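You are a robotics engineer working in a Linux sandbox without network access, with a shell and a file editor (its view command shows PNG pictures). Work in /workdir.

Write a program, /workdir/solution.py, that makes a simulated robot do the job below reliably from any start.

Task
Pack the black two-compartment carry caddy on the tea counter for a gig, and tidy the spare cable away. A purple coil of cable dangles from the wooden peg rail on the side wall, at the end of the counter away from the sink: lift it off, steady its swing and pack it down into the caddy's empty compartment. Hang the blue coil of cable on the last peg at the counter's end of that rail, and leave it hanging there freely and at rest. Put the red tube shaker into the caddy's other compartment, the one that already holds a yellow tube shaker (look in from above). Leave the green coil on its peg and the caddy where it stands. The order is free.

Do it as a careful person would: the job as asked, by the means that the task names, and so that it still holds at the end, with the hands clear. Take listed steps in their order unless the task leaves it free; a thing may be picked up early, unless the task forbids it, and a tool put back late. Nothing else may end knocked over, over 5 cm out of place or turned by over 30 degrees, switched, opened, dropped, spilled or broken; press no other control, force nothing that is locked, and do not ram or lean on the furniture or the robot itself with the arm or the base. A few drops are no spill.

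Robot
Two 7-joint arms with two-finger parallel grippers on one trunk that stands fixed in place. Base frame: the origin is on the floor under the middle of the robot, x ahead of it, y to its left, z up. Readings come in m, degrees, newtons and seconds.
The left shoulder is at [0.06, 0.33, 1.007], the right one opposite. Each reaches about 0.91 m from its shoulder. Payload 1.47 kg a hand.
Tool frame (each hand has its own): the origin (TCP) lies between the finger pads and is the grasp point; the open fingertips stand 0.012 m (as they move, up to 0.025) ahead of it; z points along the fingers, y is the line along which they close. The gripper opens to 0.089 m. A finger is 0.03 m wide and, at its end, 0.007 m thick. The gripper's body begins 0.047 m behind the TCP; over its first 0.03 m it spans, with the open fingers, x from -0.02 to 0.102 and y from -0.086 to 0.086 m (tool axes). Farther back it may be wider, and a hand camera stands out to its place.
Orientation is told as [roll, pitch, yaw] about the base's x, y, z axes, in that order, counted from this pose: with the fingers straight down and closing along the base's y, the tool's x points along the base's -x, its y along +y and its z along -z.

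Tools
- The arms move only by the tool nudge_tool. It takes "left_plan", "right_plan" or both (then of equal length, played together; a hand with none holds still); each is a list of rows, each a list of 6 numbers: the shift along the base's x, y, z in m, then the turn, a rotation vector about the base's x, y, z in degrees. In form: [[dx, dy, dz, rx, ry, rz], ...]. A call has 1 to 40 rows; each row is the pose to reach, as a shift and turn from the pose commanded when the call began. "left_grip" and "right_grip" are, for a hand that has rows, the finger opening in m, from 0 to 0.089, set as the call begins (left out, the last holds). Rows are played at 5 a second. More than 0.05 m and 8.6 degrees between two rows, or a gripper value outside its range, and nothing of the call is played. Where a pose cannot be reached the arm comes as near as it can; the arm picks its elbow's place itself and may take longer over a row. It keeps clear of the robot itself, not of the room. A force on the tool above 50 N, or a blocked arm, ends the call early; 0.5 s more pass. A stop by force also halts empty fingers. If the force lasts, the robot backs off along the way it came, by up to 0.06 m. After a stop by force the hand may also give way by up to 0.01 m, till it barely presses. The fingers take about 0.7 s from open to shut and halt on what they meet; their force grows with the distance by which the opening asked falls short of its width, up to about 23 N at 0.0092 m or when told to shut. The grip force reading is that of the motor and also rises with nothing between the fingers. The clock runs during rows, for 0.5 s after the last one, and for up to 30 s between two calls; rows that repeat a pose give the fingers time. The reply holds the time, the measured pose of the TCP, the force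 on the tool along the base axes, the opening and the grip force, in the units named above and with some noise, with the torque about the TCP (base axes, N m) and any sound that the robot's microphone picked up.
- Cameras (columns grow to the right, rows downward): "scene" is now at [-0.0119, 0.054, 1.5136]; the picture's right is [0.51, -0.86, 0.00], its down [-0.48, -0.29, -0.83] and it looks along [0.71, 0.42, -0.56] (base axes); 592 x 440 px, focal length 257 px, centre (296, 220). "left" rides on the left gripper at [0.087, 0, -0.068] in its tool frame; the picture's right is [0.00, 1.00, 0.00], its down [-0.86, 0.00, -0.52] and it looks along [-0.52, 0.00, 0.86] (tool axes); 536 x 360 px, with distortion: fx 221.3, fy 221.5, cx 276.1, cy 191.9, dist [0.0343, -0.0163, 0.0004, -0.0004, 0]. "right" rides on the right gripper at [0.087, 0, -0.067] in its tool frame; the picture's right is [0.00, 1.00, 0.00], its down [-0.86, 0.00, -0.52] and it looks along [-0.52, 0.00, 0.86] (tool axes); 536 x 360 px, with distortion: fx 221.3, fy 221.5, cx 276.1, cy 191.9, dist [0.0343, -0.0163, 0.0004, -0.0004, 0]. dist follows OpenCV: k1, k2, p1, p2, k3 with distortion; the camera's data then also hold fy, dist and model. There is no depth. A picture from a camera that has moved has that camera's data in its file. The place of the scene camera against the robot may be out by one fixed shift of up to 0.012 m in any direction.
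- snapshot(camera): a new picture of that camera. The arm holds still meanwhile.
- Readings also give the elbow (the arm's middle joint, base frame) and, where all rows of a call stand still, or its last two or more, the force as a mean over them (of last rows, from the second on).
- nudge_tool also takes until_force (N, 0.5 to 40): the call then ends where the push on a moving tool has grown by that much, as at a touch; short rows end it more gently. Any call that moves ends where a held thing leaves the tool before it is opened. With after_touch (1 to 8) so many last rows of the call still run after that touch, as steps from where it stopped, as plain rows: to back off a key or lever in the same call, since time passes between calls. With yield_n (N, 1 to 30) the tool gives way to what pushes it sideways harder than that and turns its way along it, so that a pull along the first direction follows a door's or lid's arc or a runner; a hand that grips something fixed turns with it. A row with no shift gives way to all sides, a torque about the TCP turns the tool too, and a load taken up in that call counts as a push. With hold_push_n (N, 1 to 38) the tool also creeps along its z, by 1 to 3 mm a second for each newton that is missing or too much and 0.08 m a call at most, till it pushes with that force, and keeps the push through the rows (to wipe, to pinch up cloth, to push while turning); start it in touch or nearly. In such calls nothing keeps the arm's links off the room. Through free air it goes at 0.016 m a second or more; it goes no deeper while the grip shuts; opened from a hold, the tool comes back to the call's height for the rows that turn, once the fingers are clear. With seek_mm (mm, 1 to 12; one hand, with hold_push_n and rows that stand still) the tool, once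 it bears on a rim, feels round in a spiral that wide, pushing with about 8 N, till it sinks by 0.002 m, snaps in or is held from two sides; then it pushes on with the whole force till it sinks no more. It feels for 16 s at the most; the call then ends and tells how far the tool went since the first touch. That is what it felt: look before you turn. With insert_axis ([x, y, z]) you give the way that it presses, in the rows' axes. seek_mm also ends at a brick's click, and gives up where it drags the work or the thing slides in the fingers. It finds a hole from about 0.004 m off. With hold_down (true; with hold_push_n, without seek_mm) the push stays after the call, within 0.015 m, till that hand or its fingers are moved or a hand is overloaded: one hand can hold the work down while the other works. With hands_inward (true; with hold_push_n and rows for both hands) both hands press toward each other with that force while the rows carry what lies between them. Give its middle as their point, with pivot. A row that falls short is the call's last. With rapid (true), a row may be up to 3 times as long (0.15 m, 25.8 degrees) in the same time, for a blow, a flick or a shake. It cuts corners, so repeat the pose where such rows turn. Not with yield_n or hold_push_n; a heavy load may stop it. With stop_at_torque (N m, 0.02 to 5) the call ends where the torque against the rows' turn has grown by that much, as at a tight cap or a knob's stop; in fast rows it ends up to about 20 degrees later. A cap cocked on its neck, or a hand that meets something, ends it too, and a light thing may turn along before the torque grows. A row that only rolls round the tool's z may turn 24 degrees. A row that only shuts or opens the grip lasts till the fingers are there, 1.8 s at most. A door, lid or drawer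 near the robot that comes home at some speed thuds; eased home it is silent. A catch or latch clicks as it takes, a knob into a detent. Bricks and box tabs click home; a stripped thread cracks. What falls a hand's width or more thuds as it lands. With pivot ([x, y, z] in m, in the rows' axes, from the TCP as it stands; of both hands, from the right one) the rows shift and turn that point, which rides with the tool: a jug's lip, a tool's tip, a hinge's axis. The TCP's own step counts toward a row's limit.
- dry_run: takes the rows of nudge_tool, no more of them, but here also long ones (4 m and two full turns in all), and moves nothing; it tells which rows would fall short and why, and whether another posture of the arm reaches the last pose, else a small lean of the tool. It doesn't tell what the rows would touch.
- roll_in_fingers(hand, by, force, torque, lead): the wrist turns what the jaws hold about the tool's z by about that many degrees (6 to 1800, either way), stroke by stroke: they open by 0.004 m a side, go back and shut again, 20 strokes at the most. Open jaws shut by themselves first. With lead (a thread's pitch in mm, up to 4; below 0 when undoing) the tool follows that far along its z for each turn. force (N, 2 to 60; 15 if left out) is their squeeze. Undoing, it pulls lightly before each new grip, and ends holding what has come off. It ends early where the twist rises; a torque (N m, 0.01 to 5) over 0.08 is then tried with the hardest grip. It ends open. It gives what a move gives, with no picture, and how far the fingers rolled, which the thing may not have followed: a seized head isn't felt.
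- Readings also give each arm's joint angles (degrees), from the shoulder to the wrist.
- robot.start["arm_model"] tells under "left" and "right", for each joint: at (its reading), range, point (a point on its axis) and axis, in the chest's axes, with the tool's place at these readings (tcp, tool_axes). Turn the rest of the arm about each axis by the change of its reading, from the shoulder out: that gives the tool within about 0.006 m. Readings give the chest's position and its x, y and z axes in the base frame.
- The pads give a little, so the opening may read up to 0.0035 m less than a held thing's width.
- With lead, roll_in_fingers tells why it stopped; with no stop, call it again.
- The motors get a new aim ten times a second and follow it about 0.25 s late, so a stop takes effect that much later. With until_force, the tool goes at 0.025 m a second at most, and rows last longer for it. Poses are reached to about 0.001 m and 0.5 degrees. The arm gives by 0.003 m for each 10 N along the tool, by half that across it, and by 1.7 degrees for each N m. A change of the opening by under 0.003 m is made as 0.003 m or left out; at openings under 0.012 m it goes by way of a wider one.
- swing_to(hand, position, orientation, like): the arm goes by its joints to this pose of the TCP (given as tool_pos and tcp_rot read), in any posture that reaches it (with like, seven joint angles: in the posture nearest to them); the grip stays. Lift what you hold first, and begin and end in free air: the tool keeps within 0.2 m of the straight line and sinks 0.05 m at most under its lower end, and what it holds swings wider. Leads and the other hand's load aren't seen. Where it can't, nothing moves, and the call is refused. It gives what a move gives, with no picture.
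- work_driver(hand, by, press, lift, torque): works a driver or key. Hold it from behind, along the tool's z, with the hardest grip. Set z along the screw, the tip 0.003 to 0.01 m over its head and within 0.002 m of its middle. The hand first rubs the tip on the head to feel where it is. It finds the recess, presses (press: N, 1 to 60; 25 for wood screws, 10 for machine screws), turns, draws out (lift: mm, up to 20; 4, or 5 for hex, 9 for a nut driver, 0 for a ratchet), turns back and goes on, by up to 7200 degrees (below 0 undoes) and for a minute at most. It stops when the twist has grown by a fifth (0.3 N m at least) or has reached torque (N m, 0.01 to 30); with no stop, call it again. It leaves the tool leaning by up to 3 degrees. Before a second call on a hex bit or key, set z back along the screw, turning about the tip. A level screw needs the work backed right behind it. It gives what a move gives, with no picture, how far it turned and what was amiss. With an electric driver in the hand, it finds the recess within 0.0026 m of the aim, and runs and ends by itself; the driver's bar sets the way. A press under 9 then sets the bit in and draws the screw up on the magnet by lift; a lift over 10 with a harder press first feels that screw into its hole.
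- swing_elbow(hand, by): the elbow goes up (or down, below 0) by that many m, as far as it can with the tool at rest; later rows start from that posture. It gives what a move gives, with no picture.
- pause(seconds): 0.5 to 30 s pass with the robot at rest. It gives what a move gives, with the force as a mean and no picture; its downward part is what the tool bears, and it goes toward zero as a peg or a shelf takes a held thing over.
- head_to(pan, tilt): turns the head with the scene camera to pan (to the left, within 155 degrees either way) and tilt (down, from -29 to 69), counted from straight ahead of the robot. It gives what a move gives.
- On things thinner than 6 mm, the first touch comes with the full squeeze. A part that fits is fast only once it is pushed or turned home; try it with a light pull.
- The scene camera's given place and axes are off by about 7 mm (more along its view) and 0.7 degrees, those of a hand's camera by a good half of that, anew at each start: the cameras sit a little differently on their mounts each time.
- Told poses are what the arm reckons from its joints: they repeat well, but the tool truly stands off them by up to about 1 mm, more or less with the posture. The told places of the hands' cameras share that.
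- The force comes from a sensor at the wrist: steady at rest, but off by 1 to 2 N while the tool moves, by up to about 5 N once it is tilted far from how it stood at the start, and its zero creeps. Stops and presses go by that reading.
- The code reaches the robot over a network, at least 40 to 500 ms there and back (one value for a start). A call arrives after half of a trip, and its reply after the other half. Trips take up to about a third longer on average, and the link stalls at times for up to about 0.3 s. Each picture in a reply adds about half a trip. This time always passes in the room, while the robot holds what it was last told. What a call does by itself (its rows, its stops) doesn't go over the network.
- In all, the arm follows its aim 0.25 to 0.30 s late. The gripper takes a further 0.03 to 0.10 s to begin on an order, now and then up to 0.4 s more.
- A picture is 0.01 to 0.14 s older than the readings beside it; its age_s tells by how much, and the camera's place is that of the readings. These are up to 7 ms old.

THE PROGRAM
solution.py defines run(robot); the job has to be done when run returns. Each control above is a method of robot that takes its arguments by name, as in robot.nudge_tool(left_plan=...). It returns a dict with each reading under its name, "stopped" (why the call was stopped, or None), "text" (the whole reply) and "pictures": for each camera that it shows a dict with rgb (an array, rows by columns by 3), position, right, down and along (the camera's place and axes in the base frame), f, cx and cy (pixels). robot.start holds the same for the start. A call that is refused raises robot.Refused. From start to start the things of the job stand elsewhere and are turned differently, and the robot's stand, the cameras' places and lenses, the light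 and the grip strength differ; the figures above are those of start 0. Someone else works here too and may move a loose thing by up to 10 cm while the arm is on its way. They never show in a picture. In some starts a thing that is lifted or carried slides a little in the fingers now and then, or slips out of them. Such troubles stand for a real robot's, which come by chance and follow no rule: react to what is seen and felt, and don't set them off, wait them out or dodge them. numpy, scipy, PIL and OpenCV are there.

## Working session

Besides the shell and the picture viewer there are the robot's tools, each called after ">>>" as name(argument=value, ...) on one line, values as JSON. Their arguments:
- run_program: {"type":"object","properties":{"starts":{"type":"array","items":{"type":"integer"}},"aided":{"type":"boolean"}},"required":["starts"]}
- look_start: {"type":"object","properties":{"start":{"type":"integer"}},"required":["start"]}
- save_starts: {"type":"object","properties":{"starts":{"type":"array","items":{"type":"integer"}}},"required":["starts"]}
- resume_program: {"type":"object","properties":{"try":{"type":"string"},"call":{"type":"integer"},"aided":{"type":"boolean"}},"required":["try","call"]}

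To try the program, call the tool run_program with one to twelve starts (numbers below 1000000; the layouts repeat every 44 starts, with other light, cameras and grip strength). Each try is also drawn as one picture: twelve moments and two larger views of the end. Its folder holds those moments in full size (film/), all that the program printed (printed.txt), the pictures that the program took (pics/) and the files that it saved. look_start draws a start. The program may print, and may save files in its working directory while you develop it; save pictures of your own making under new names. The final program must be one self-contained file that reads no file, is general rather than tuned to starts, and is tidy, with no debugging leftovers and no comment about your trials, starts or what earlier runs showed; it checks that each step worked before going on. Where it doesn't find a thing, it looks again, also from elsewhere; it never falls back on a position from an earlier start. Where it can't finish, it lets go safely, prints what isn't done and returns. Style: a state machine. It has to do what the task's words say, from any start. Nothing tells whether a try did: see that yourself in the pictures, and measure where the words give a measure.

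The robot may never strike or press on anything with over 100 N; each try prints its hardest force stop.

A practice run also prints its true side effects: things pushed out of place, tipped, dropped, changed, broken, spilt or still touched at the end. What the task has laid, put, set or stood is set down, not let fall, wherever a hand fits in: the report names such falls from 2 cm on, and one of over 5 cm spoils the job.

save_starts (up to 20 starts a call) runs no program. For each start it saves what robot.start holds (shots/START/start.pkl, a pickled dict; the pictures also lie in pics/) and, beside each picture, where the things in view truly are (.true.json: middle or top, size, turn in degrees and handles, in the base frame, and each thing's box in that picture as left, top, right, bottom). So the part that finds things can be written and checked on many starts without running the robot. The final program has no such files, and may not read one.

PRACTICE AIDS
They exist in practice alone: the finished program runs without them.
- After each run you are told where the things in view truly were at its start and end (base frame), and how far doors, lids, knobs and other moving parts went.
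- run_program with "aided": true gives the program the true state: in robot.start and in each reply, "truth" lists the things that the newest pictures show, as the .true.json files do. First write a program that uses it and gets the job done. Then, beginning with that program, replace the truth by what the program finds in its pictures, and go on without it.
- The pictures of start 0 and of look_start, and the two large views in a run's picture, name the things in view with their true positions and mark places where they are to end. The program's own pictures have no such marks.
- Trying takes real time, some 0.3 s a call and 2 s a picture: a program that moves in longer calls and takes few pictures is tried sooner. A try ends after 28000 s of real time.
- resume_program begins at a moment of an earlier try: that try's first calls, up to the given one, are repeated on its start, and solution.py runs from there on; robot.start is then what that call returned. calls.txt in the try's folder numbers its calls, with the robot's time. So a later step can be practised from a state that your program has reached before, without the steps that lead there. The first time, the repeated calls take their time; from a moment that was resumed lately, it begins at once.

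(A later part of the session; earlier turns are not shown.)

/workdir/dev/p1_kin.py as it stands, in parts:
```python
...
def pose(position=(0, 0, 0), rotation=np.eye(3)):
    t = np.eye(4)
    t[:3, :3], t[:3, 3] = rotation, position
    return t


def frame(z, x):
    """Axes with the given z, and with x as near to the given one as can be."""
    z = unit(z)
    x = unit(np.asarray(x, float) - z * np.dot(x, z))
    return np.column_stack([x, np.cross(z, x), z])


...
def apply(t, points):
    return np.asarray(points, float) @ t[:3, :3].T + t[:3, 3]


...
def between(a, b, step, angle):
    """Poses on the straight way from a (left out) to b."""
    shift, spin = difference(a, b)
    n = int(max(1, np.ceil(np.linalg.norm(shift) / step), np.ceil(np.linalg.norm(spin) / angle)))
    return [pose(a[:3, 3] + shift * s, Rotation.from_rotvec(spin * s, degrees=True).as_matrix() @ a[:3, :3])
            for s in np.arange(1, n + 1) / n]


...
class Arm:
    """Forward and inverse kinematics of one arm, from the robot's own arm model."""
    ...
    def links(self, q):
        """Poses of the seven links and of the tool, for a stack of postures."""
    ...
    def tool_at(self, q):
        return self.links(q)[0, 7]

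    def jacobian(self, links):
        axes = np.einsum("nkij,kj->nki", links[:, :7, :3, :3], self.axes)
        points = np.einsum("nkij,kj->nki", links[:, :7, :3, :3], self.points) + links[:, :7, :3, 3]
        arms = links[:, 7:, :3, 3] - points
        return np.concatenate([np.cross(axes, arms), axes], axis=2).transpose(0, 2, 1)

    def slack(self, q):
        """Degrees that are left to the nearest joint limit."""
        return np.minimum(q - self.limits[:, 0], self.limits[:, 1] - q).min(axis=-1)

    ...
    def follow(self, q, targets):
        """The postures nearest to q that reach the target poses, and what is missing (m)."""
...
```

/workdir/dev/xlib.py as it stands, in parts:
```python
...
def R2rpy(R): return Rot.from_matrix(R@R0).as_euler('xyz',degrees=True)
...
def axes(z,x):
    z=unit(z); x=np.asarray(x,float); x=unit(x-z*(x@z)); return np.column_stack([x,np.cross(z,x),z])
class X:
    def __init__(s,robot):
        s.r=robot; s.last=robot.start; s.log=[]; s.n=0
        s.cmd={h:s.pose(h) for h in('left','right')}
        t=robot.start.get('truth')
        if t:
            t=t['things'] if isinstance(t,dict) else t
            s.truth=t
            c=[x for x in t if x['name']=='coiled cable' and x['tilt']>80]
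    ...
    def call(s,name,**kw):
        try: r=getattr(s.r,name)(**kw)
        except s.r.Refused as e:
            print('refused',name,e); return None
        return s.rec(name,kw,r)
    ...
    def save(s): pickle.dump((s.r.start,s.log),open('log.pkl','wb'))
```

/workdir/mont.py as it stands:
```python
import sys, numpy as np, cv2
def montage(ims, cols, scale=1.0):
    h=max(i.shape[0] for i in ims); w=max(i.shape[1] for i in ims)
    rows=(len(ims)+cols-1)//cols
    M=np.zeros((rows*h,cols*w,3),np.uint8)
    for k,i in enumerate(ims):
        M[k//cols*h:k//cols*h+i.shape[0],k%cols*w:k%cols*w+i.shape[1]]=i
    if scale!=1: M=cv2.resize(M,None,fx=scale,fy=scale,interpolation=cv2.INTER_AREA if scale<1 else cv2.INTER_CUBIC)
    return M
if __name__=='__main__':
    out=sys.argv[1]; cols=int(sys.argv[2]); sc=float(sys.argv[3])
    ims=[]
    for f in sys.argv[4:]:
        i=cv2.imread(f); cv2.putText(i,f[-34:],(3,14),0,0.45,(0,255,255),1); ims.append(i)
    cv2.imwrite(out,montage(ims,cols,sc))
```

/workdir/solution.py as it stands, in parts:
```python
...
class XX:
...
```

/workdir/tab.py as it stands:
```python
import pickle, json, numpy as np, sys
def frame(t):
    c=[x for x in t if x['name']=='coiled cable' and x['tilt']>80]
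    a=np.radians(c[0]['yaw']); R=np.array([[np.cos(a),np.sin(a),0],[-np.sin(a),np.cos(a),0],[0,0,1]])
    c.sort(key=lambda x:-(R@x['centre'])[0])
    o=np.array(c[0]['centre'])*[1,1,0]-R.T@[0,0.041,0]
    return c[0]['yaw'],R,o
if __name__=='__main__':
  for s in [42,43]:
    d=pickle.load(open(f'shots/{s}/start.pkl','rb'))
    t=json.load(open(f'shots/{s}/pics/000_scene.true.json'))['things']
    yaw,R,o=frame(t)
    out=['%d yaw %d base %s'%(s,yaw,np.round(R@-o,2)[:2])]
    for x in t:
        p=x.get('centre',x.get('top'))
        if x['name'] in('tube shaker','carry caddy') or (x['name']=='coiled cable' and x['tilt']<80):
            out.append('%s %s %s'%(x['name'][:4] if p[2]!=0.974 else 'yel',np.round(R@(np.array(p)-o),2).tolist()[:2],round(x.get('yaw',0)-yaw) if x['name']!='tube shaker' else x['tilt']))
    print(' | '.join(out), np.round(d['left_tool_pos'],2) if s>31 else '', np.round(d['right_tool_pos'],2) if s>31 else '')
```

>>> run_program(starts=[9], aided=true)

```text
start 9: the program ran to its end; ended at 44 s after 28 calls; force stops 0; side effects: none; picture: runs/006_start9/film.png
truly, at the start (base frame, m): coiled cable middle [0.86, 0.337, 1.297], turned -45.0 degrees; caddy top [0.599, -0.143, 0.914], turned 45.0 degrees; coiled cable middle [0.906, 0.073, 0.921], turned -32.0 degrees; right cable peg top [0.831, 0.308, 1.374], turned -45.0 degrees; tube shaker middle [1.034, -0.043, 0.97], turned -40.0 degrees; tube shaker middle [0.605, -0.338, 0.974], turned -45.0 degrees; carry caddy middle [0.641, -0.184, 1.015], turned 45.0 degrees
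truly, at the end (base frame, m): coiled cable middle [0.86, 0.337, 1.297], turned -45.0 degrees; caddy top [0.599, -0.143, 0.914], turned 45.0 degrees; coiled cable middle [0.906, 0.073, 0.921], turned -32.0 degrees; right cable peg top [0.831, 0.308, 1.374], turned -45.0 degrees; carry caddy middle [0.641, -0.184, 1.015], turned 45.0 degrees
solution.py:220: UserWarning: Gimbal lock detected. Setting third angle to zero since it is not possible to uniquely determine all angles.
  return swq(h,q)
left dq [-26. -18. -13.  41.  70. -70.  56.] err [-51.1  33.8  18.9  -4.5  34.7  40.2 -22.5] dt 3.2 None [-0.0003  0.0002  0.    ] []
right dq [ 55.  45. -59. -25.  25. -11.   0.] err [-4.8 -1.2  6.2 -0.2 -1.5  0.   1.1] dt 2.3 None [0.0001 0.0003 0.0005] []
right dq [-53.  76. -83.   4.  90.  60. 215.] err [ 56.8 -40.4  44.3   7.3 -57.4 -52.8  29.1] dt 7.2 None [-0.0004 -0.0004 -0.0004] []
go [-0.045 -0.593  1.2  ] err 0.0003 0.1 None [119.1, 37.9, -121.0, 84.5, 35.0, 113.1, 97.1] F [0.1, 0.1, 0.1] T [-0.02, 0.01, 0.01] op 0.0156 0.1 t 16.5 []
go [-0.045 -0.593  1.2  ] err 0.0003 0.0 None [119.1, 37.9, -121.0, 84.5, 35.0, 113.1, 97.1] F [0.0, 0.1, 0.1] T [-0.01, 0.0, 0.0] op 0.0156 0.1 t 17.7 []
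go [-0.044 -0.592  1.2  ] err 0.0011 0.0 None [118.9, 37.8, -120.8, 84.3, 35.0, 113.0, 97.1] F [-0.1, 0.1, 0.1] T [-0.01, -0.03, 0.0] op 0.0444 0.1 t 19.8 []
go [-0.045 -0.593  1.199] err 0.0007 0.0 None [119.2, 38.1, -121.1, 84.8, 35.1, 112.9, 97.0] F [-0.1, -0.2, 0.1] T [0.03, -0.01, 0.0] op 0.0444 0.0 t 21.0 []
right dq [  41.  -98.   75.   -4.  -92.   19. -101.] err [-5.6  4.9 -4.2  0.7  5.6 -5.4 -3.9] dt 4.4 None [ 0.0005 -0.0003  0.0003] []
right dq [3. 0. 0. 0. 0. 0. 0.] err [-4.5  4.4 -3.1  0.7  4.4 -4.  -3.1] dt 2.4 None [ 0.0006 -0.0008 -0.0001] []
right dq [  2. -14.  23.   9.  -4.   4.   3.] err [-17.1   9.1  -5.6   2.2  11.3 -12.  -10.7] dt 1.5 None [-0.0001 -0.0003  0.0004] []
right dq [-13.  -9.  16.  -2. -11.  12.  11.] err [-2.6  0.6 -1.   0.3  1.6 -1.9 -1.6] dt 1.6 None [ 0.0005 -0.0005 -0.0003] []
right dq [  3.  -1.   1.  -0.  -2.   2. 122.] err [-7.5  2.4 -2.6  1.   4.4 -5.1 -4. ] dt 3.4 None [-0.0001 -0.0001 -0.0001] []
left dq [-14.  75.  35. -53.  -9.  58. -21.] err [ 0.6  0.1 -0.8 -0.1  0.1  0.4 -0.2] dt 3.4 None [ 0.      0.0005 -0.    ] []
```

```bash
cd /workdir/runs/006_start9; ls pics/*.png | tr '\n' ' '; python3 ../../mont.py /tmp/m.png 3 0.9 $(ls pics/*.png | grep -v 000_ | head -12)
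```

```text
pics/000_left.png pics/000_right.png pics/000_scene.png pics/005_left.png pics/006_scene.png pics/009_left.png pics/012_left.png pics/016_left.png pics/017_right.png pics/020_left.png pics/021_scene.png pics/028_scene.png pics/029_left.png pics/031_scene.png pics/033_left.png 
```

View /tmp/m.png

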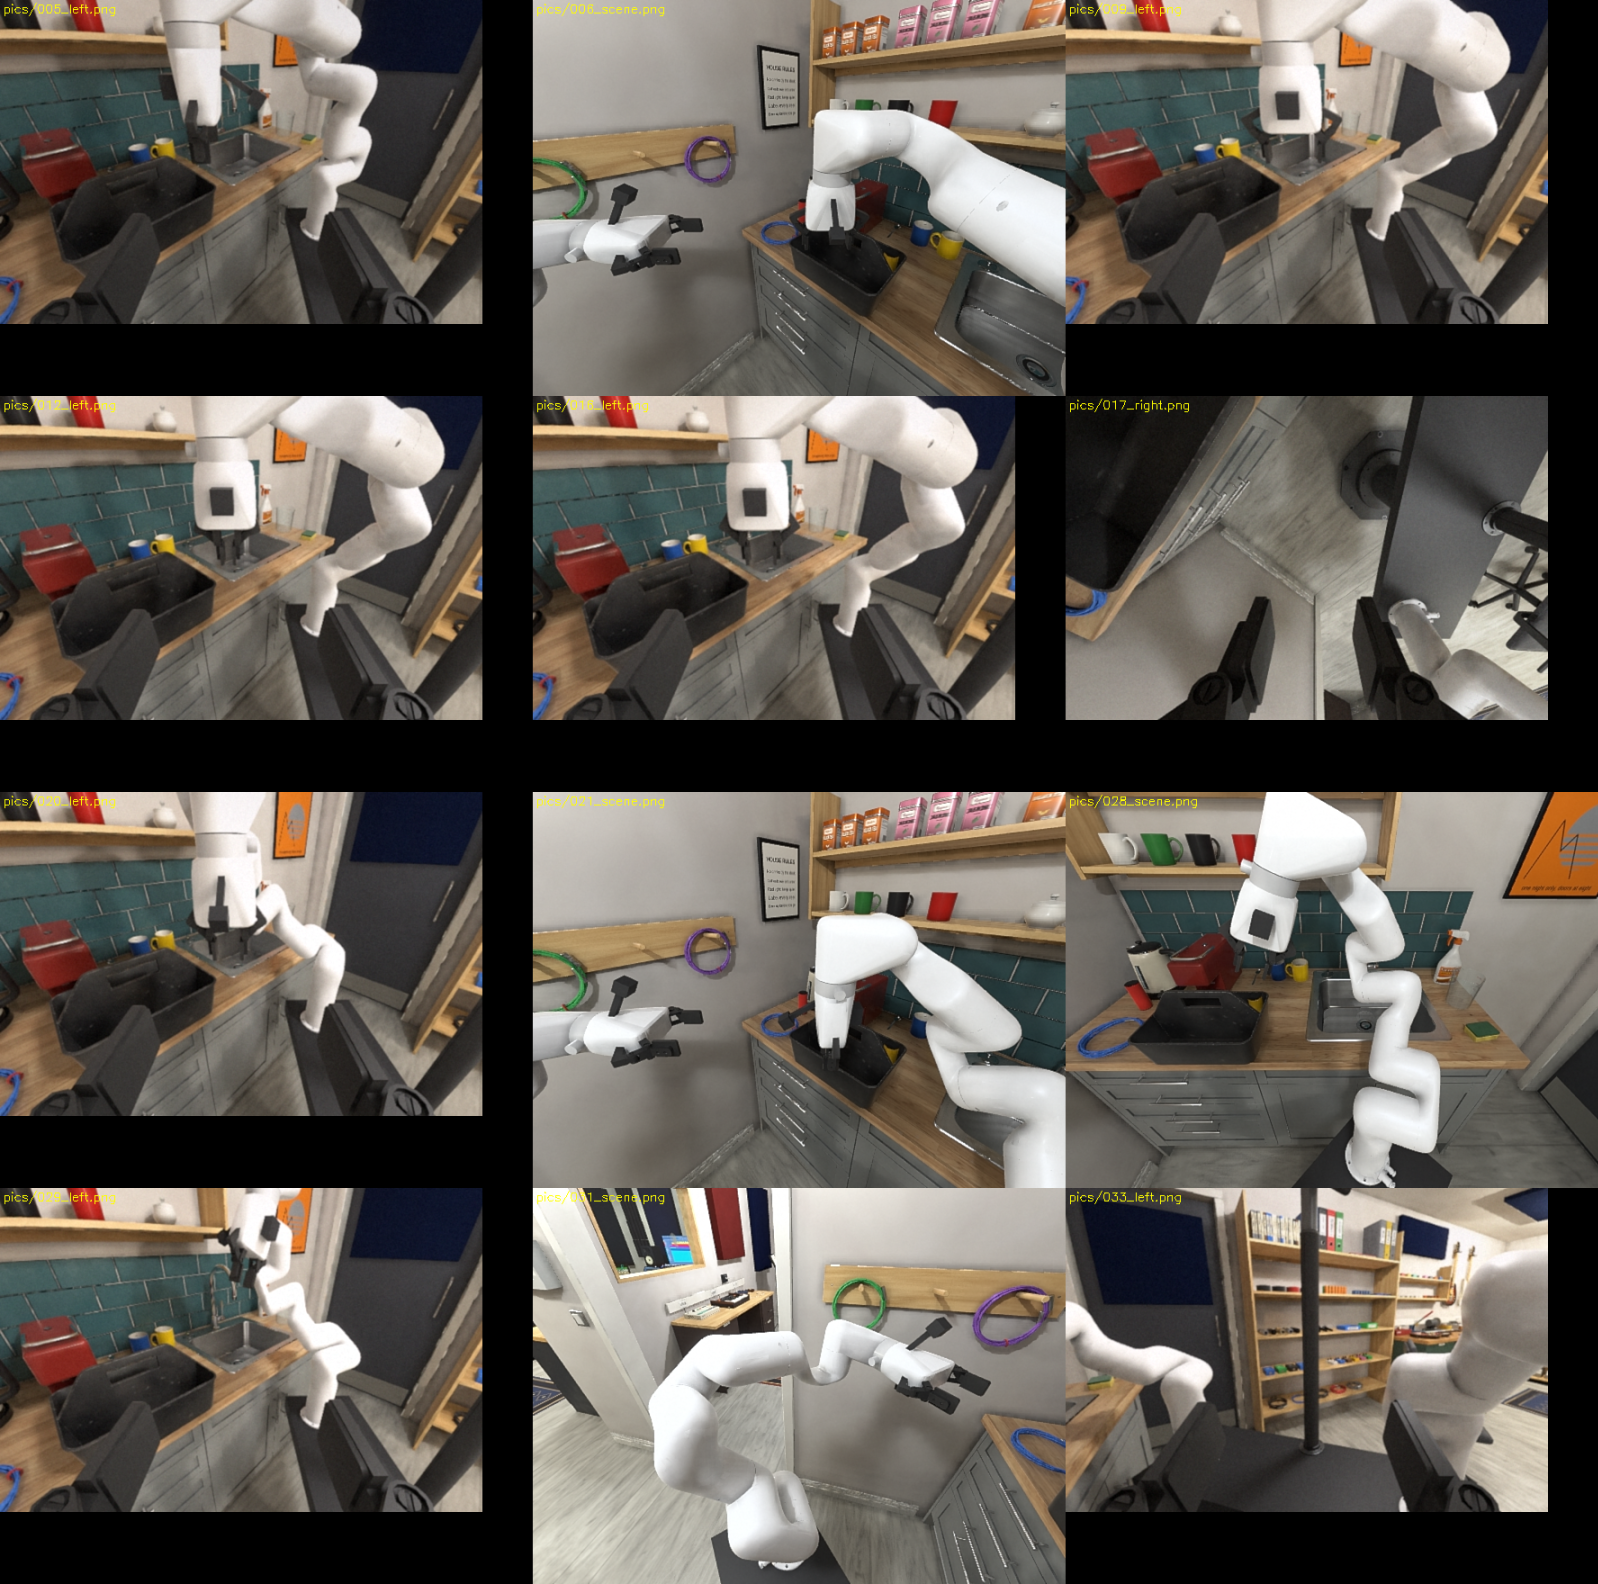

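```bash
cd /workdir/dev; cat > m3.py <<'E'
exec(open('p1_kin.py').read())
import pickle,sys
from viz import montage
exec(open('body.py').read())
def items(run):
    s,l=pickle.load(open(run+'/log.pkl','rb')); last=s; out=[]
    for n,k,r in l:
        if 'left_tool_pos' in r: last=r
        for c,p in r.get('pictures',{}).items(): out.append((s,last,p))
    return out
def draw(s,r,p,k=2,crop=None):
    im=cv2.resize(p['rgb'][...,::-1],None,fx=k,fy=k,interpolation=cv2.INTER_CUBIC)
    A=np.array([p['right'],p['down'],p['along']]); K=np.array([[p['f'],0,p['cx']],[0,p.get('fy',p['f']),p['cy']],[0,0,1]]); d=np.array(p.get('dist',[0]*5),float)
    for h in('left','right'):
        a=Arm(h,s['arm_model'][h],pose(s['chest position'],np.array(s['chest axes']).T))
        L=a.links(r[h+'_joint angles'])[0]
        B=[(apply(L[int(b[0])],b[1:4]),b[4],int(b[0])) for b in arm_balls(a.side)]+[(apply(L[7],b[:3]),b[3],7) for b in hand_balls(r[h+'_opening'])]
        for c,rad,li in B:
            Q=A@(c-p['position']); n=np.linalg.norm(Q)
            if Q[2]<0.15: continue
            F=frame(Q,X); t=np.linspace(0,2*np.pi,24); C=Q+rad/np.sqrt(1-(rad/n)**2)*(np.outer(np.cos(t),F[:,0])+np.outer(np.sin(t),F[:,1]))
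            if (np.hypot(C[:,0],C[:,1])>1.9*C[:,2]).any(): continue
            uv=(cv2.projectPoints(C,np.zeros(3),np.zeros(3),K,d)[0].reshape(-1,2)+.5)*k
            cv2.polylines(im,[np.round(uv*16).astype(np.int32)],False,[(255,0,0),(0,160,0),(0,0,255),(255,0,255),(0,160,200),(255,128,0),(0,0,0),(0,255,0)][li],1,cv2.LINE_AA,4)
    if crop: im=im[crop[1]*k:crop[3]*k,crop[0]*k:crop[2]*k]
    return im
I=items('../runs/006_start9'); J=items('../runs/005_start1')
def st(n): s=pickle.load(open(f'../shots/{n}/start.pkl','rb')); return s,s,s['pictures']['scene']
if sys.argv[1]=='a':
    ims=[draw(*I[8],2,(160,0,460,440)),draw(*I[10],2,(100,0,400,440)),draw(*st(31),2,(250,0,550,440)),draw(*I[2],2,(236,0,536,360)),draw(*I[7],2,(292,60,592,440)),draw(*J[9],2,(220,80,520,440))]
    cv2.imwrite('/tmp/m.png',montage(ims,3,0.8))
else:
    ims=[draw(*I[i],4,c) for i,c in((0,(165,0,305,190)),(2,(180,0,320,190)),(3,(180,0,320,190)),(4,(180,0,320,190)),(6,(180,0,320,190)))]
    cv2.imwrite('/tmp/m.png',montage(ims,5,0.68))
E
cat > body.py <<'E'
def arm_balls(side):
    return np.array([
     [0,0,0,-0.2,0.06],[0,0,0,-0.12,0.06],[0,0,0.06,0,0.06],[0,0,0,0,0.06],
     [1,0,-0.06,0,0.06],[1,0,-0.04,0.09,0.055],[1,0,0,0.17,0.055],
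     [2,0.02,0,0.24,0.05],[2,0.0525,0,0.293,0.05],[2,0.0525,0.05,0.293,0.05],
     [3,0.0525,-0.05,0.293,0.05],[3,0.01,0,0.37,0.045],[3,-0.025,0,0.45,0.045],
     [4,-0.025,0,0.53,0.045],[4,-0.025,0.05,0.6355,0.045],[5,-0.025,0,0.6355,0.045],[5,-0.1,0,0.6355,0.045],[5,-0.1,0,0.70,0.045]])
def hand_balls(o):
    return np.array([[0,0,0,0.003],[0,0,-0.047,0.003],[0,0,-0.15,0.003],[0.087,0,-0.068,0.003],[0,0.086,-0.06,0.003],[0,-0.086,-0.06,0.003],[-0.02,0,-0.047,0.003],[0,o/2,0.012,0.003],[0,-o/2,0.012,0.003]])
E
python3 m3.py a
```

```text
(no output)
```

View /tmp/m.png

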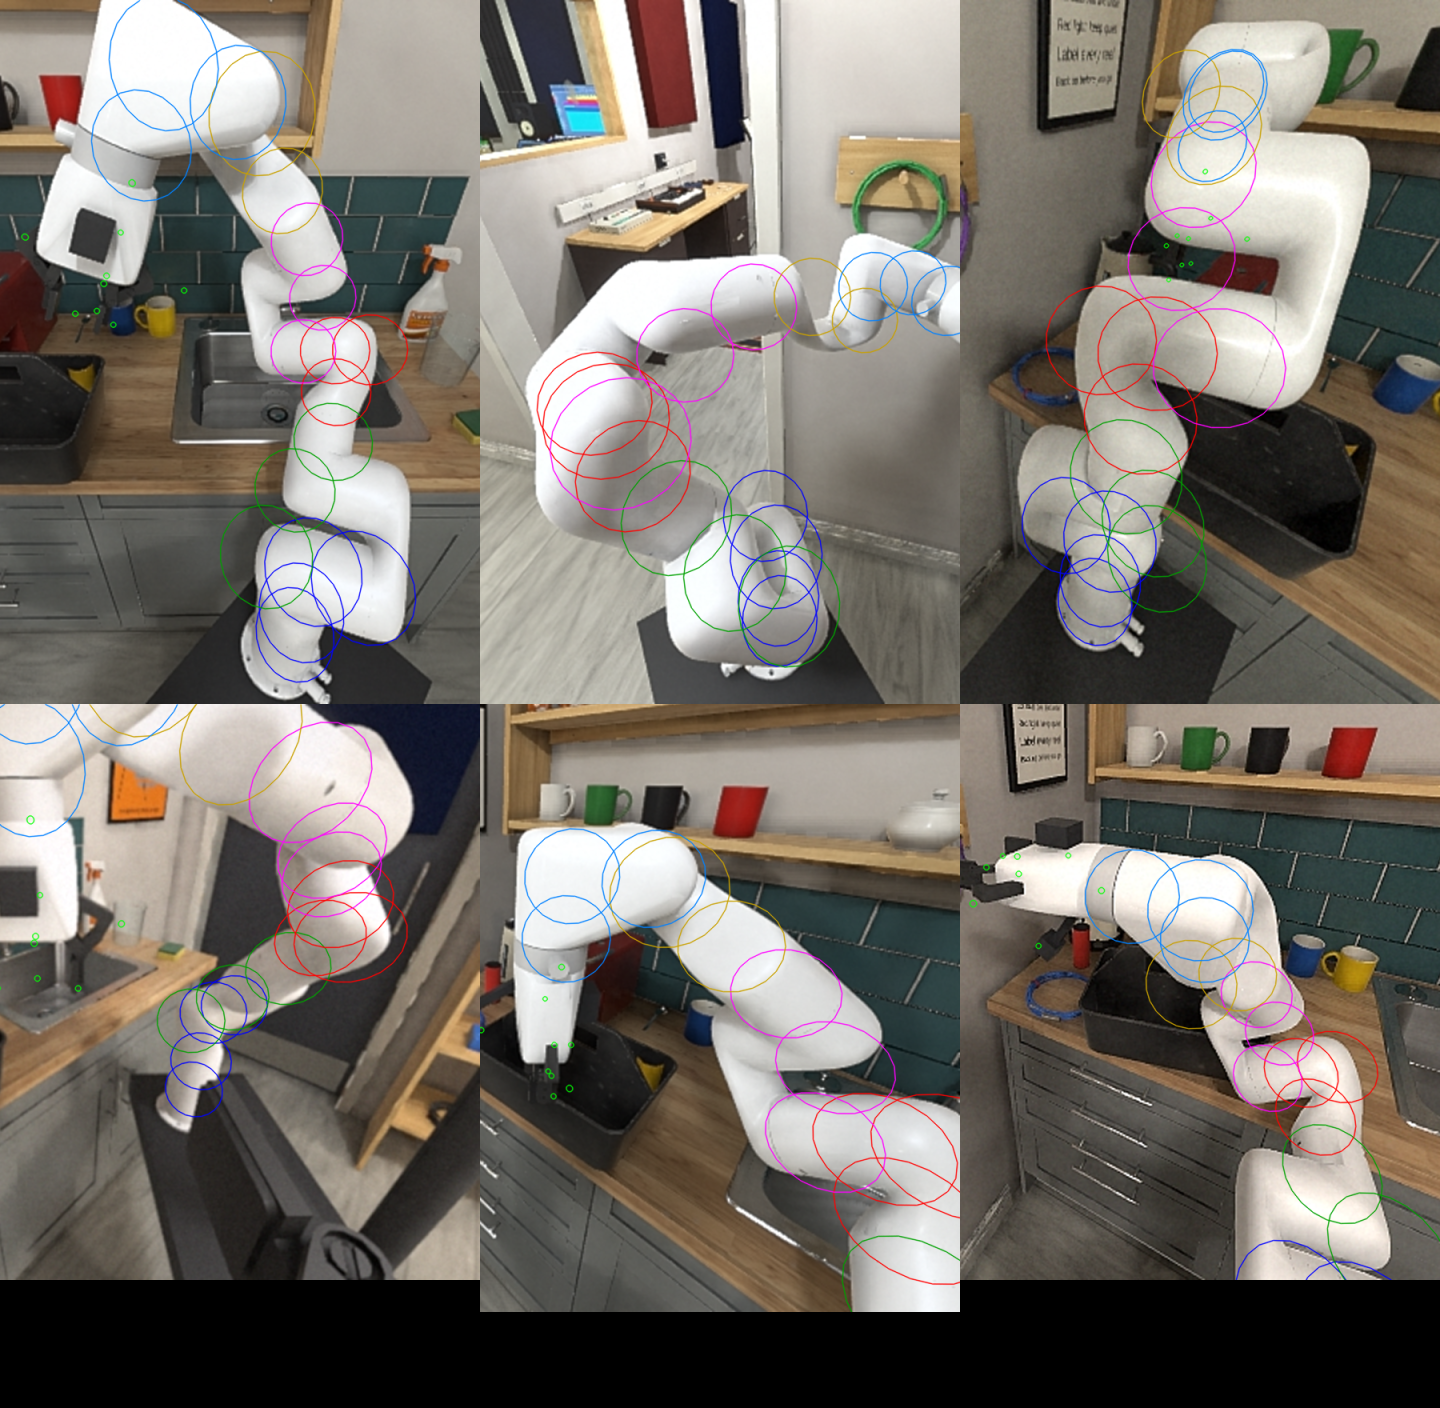

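```bash
cd /workdir/dev; cat > body.py <<'E'
def arm_balls(side):
    return np.array([
     [0,0,0,-0.2,0.06],[0,0,0,-0.1,0.06],[0,0,0,0,0.06],
     [1,0,0.085,0,0.055],[1,0,0.085,0.06,0.05],[1,0,0.08,0.115,0.05],[1,0,0,0.115,0.056],
     [2,0.005,0,0.18,0.05],[2,0.03,0,0.24,0.048],[2,0.0525,0,0.293,0.05],
     [3,0.0525,-0.08,0.293,0.05],[3,0.015,-0.085,0.335,0.045],[3,-0.025,-0.075,0.38,0.048],[3,-0.025,0,0.38,0.052],[3,-0.025,0,0.44,0.046],
     [4,-0.025,0,0.49,0.044],[4,-0.025,-0.045,0.53,0.04],[4,-0.025,-0.07,0.58,0.036],[4,-0.025,-0.065,0.6355,0.042],[5,-0.025,0,0.6355,0.043],[5,-0.095,0,0.635,0.048],[5,-0.1,0,0.69,0.044]])*[1,1,side,1,1]
def hand_balls(o):
    ang=np.arcsin(min(1,(o/2+0.004)/0.055)); tip=0.012+0.013*(1-(o/0.089)**2)
    B=[[0,0,-0.15,0.04],[0,0.045,-0.15,0.015],[0,-0.045,-0.15,0.015],[0.087,0,-0.075,0.022],[0.06,0,-0.092,0.014],[-0.04,0,-0.09,0.022]]
    for s in(1,-1):
        B+=[[0,s*0.018,-0.11,0.033],[0,s*0.028,-0.07,0.024],[0,0,-0.07,0.024],[0,s*(o/2+0.028),tip-0.065,0.015],[0,s*(o/2+0.012),tip-0.048,0.014]]
        B+=[[x,s*(o/2+0.004),tip-z,0.007] for x in(-0.009,0.009) for z in(0.006,0.02,0.034)]
    return np.array(B)
E
sed -i "s/draw(\*I\[2\],2,(236,0,536,360))/draw(*st(2),2,(0,40,300,440))/" m3.py; python3 m3.py a; cp /tmp/m.png /tmp/m1.png; python3 m3.py b; python3 -c "
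import cv2,numpy as np
a=cv2.imread('/tmp/m1.png')[:1340];b=cv2.imread('/tmp/m.png'); b=cv2.resize(b,(a.shape[1],b.shape[0]*a.shape[1]//b.shape[1]),interpolation=cv2.INTER_AREA)
cv2.imwrite('/tmp/m1.png',cv2.resize(a,None,fx=0.75,fy=0.75,interpolation=cv2.INTER_AREA))"
```

```text
(no output)
```

View /tmp/m1.png

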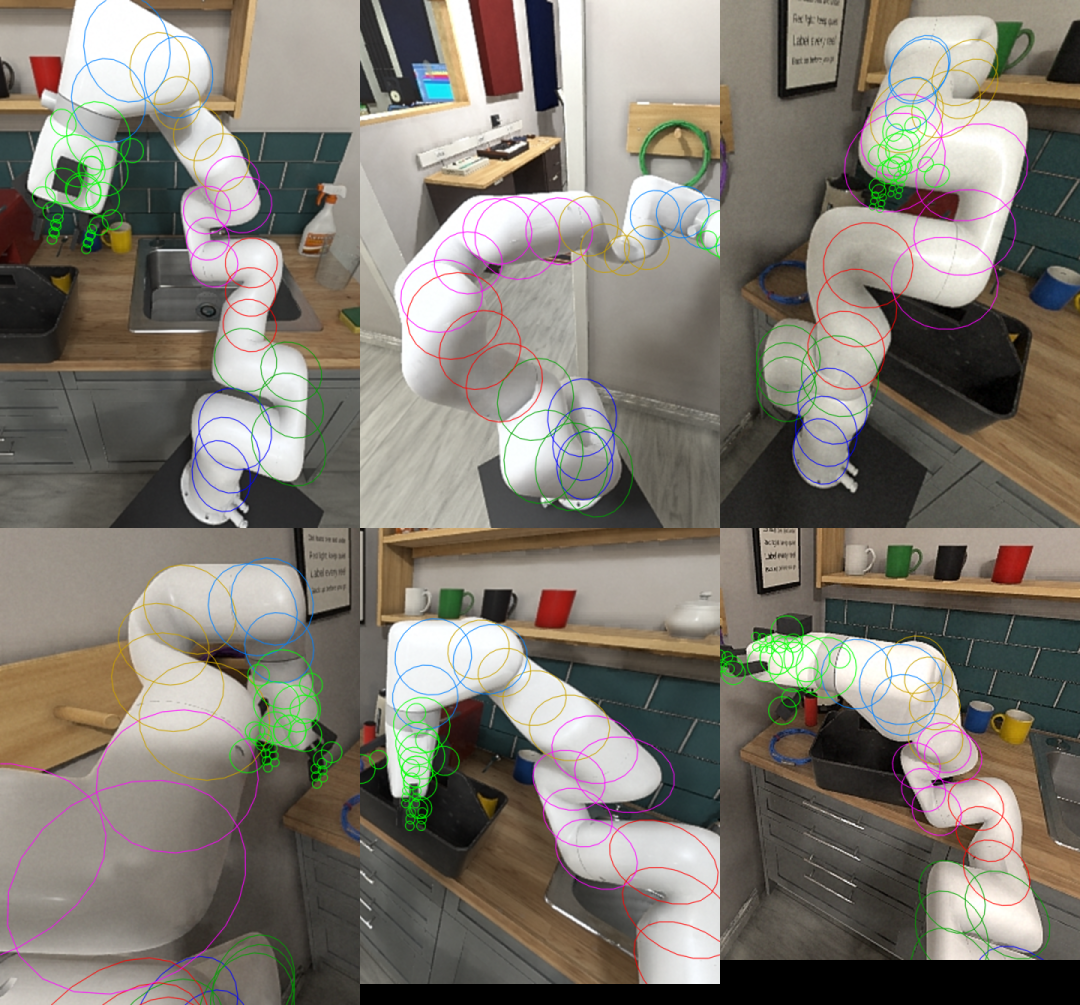

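View /tmp/m.png

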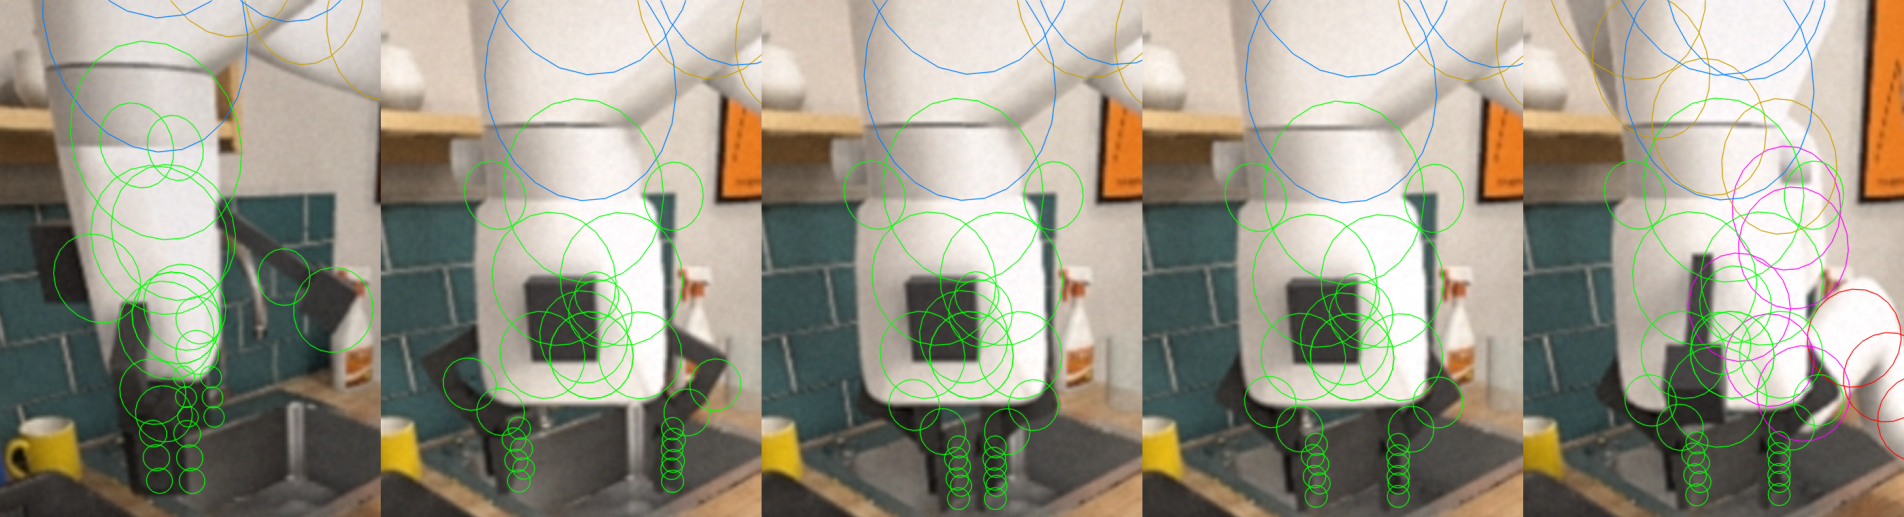

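```bash
cd /workdir/dev; cat > e3.py <<'E'
def run(robot):
    x=XX(robot); s=robot.start
    A={h:Arm(h,s['arm_model'][h],pose(s['chest position'],np.array(s['chest axes']).T)) for h in('left','right')}
    def swq(h,q):
        T=A[h].tool_at(q); t0=x.last['t']; q0=np.array(x.last[h+'_joint angles'])
        r=x.call('swing_to',hand=h,position=T[:3,3].tolist(),orientation=R2rpy(T[:3,:3]).tolist(),like=list(map(float,q)))
        if r: print('like',np.round(q).astype(int),'got',np.round(r[h+'_joint angles']).astype(int),'err %.0f'%np.linalg.norm(q-r[h+'_joint angles']),'dt',round(r['t']-t0,1),r['stopped'])
    h='left'; a=A[h]
    T=pose([0.45,0.38,1.15],axes([0.4,0,-1],[-1,0,0]))
    q=np.array(s[h+'_joint angles'])
    for t in between(a.tool_at(q),T,0.01,2): q=a.follow(q,t)[0][0]
    swq(h,q); swq(h,q)
    n0=None; qs=[]
    for i in range(150):
        n=np.linalg.svd(a.jacobian(a.links(q))[0])[2][-1]
        if n0 is None: n0=-np.eye(7)[0]
        n*=np.sign(n@n0); n0=n; q=a.follow(q+2*n,T)[0][0]
        if a.slack(q)<3: break
        if i%10==9: swq(h,q)
    for by in (0.01,-0.01,-0.03,0.06,0.1,-0.02):
        r=x.call('swing_elbow',hand=h,by=by); print(by,r[h+'_elbow'],np.round(r[h+'_joint angles']).astype(int),r['t'],r['stopped'])
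    x.save()
E
(cat p1_kin.py; sed 's/^class X:/class XX:/; s/^def unit.*//' xlib.py; cat e3.py) > ../solution.py
```

```text
(no output)
```

>>> run_program(starts=[9], aided=true)

```text
start 9: the program ran to its end; ended at 17 s after 12 calls; force stops 0; side effects: none; picture: runs/007_start9/film.png
truly, at the start (base frame, m): coiled cable middle [0.86, 0.337, 1.297], turned -45.0 degrees; caddy top [0.599, -0.143, 0.914], turned 45.0 degrees; coiled cable middle [0.906, 0.073, 0.921], turned -32.0 degrees; right cable peg top [0.831, 0.308, 1.374], turned -45.0 degrees; tube shaker middle [1.034, -0.043, 0.97], turned -40.0 degrees; tube shaker middle [0.605, -0.338, 0.974], turned -45.0 degrees; carry caddy middle [0.641, -0.184, 1.015], turned 45.0 degrees
truly, at the end (base frame, m): coiled cable middle [0.86, 0.337, 1.297], turned -45.0 degrees; caddy top [0.599, -0.143, 0.914], turned 45.0 degrees; coiled cable middle [0.906, 0.073, 0.921], turned -32.0 degrees; right cable peg top [0.831, 0.308, 1.374], turned -45.0 degrees; tube shaker middle [1.034, -0.043, 0.97], turned -40.0 degrees; tube shaker middle [0.605, -0.338, 0.974], turned -45.0 degrees; carry caddy middle [0.641, -0.184, 1.015], turned 45.0 degrees
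like [  87  -71  -40  118  -60  103 -139] got [  85  -68  -40  118  -58  101 -140] err 5 dt 1.6 None
like [  87  -71  -40  118  -60  103 -139] got [  82  -67  -41  118  -56   98 -141] err 9 dt 1.2 None
like [  76  -62  -41  119  -52   93 -144] got [  74  -60  -41  120  -50   91 -146] err 4 dt 1.4 None
like [  65  -54  -40  121  -43   84 -151] got [  63  -53  -40  121  -42   83 -152] err 3 dt 1.3 None
like [  52  -47  -37  122  -34   77 -158] got [  52  -46  -37  122  -34   77 -159] err 1 dt 1.5 None
like [  40  -41  -31  123  -25   72 -166] got [  39  -41  -31  123  -25   72 -166] err 0 dt 1.5 None
0.01 [-0.0491, 0.4291, 1.2649] [  33  -38  -28  123  -20   71 -170] 9.8 None
-0.01 [-0.0451, 0.449, 1.2589] [  39  -41  -31  123  -25   72 -166] 11.1 None
-0.03 [-0.021, 0.5072, 1.2318] [  56  -49  -38  121  -36   79 -156] 12.6 None
0.06 [-0.051, 0.4189, 1.268] [  29  -37  -26  123  -18   70 -171] 14.2 None
0.1 [-0.054, 0.3971, 1.2741] [  22  -36  -21  124  -14   69 -175] 15.6 None
-0.02 [-0.045, 0.4501, 1.2581] [  39  -41  -31  123  -25   72 -166] 17.1 None
```

```bash
cd /workdir/dev; cat > t2.py <<'E'
exec(open('p1_kin.py').read())
import pickle,sys
np.set_printoptions(precision=2,suppress=True,linewidth=170)
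for run in sys.argv[1:]:
  s,l=pickle.load(open(f'../runs/{run}/log.pkl','rb'))
  A={h:Arm(h,s['arm_model'][h],pose(s['chest position'],np.array(s['chest axes']).T)) for h in('left','right')}
  prev=s
  for n,k,r in l:
    if n=='swing_to':
        h=k['hand'];a=A[h]; like=np.array(k['like']); got=np.array(r[h+'_joint angles']); cur=np.array(prev[h+'_joint angles'])
        nv=np.linalg.svd(a.jacobian(a.links(like))[0])[2][-1]; nv*=np.sign(nv@(got-like))
        mid=a.limits.mean(1); rng=np.ptp(a.limits,axis=1)
        print(h[0],np.round(like).astype(int),'drift %.1f'%np.linalg.norm(got-like),'mid %.1f'%(nv@(mid-like)),'midn %.1f'%(nv@((mid-like)*(350/rng)**2)),'start %.1f'%(nv@(np.array(s[h+'_joint angles'])-like)),'cur %.1f'%(nv@(cur-like)),nv)
    if 'left_tool_pos' in r: prev=r
E
python3 t2.py 006_start9 007_start9
```

```text
l [ 64 -71 -46 137  38  57 -76] drift 86.3 mid 4.4 midn 48.2 start 8.5 cur 8.5 [-0.42  0.44  0.05 -0.07  0.57  0.34 -0.43]
r [ 120    3  -89   74    4  106 -148] drift 8.2 mid 132.3 midn 135.1 start 77.3 cur 77.2 [-0.13 -0.46  0.64  0.01 -0.48 -0.03  0.37]
r [  63   78 -165   77   92  166   68] drift 117.4 mid 170.3 midn 216.4 start 176.8 cur 160.7 [ 0.46 -0.12  0.46 -0.01 -0.61 -0.44 -0.04]
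r [160 -60 -46  81 -57 132  -4] drift 12.2 mid 147.5 midn 205.1 start 111.9 cur 105.2 [-0.46  0.39 -0.36  0.08  0.45 -0.45 -0.3 ]
r [157 -55 -50  82 -52 127  -8] drift 9.7 mid 138.0 midn 192.7 start 106.2 cur 1.4 [-0.46  0.43 -0.32  0.08  0.45 -0.43 -0.33]
r [154 -65 -30  92 -52 127  -8] drift 28.2 mid 159.3 midn 207.9 start 125.6 cur 15.1 [-0.59  0.29 -0.26  0.08  0.39 -0.46 -0.35]
r [124 -65 -20  92 -52 127  -8] drift 4.1 mid 143.9 midn 184.5 start 110.7 cur 11.1 [-0.64  0.2  -0.24  0.08  0.39 -0.46 -0.35]
r [124 -65 -20  92 -52 127 112] drift 11.5 mid 186.0 midn 226.6 start 152.8 cur 46.2 [-0.64  0.2  -0.24  0.08  0.39 -0.46 -0.35]
l [  -1   38    8   80   64  154 -120] drift 1.1 mid -60.1 midn -79.8 start 56.0 cur 15.3 [ 0.52 -0.03 -0.76 -0.06  0.19  0.28 -0.2 ]
l [  87  -71  -40  118  -60  103 -139] drift 5.2 mid 90.3 midn 143.8 start 0.8 cur 0.8 [-0.55  0.42 -0.13  0.06  0.38 -0.54 -0.26]
l [  87  -71  -40  118  -60  103 -139] drift 9.4 mid 90.3 midn 143.8 start 0.8 cur 5.2 [-0.55  0.42 -0.13  0.06  0.38 -0.54 -0.26]
l [  76  -62  -41  119  -52   93 -144] drift 3.9 mid 67.9 midn 111.6 start -16.5 cur -10.6 [-0.57  0.42 -0.02  0.06  0.41 -0.48 -0.31]
l [  65  -54  -40  121  -43   84 -151] drift 3.0 mid 45.2 midn 77.6 start -33.2 cur -16.1 [-0.59  0.39  0.1   0.06  0.44 -0.4  -0.35]
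l [  52  -47  -37  122  -34   77 -158] drift 1.5 mid 22.9 midn 44.8 start -49.0 cur -17.0 [-0.63  0.33  0.23  0.05  0.46 -0.3  -0.37]
l [  40  -41  -31  123  -25   72 -166] drift 0.3 mid 2.0 midn 15.5 start -64.0 cur -18.5 [-0.66  0.25  0.34  0.04  0.45 -0.2  -0.37]
```

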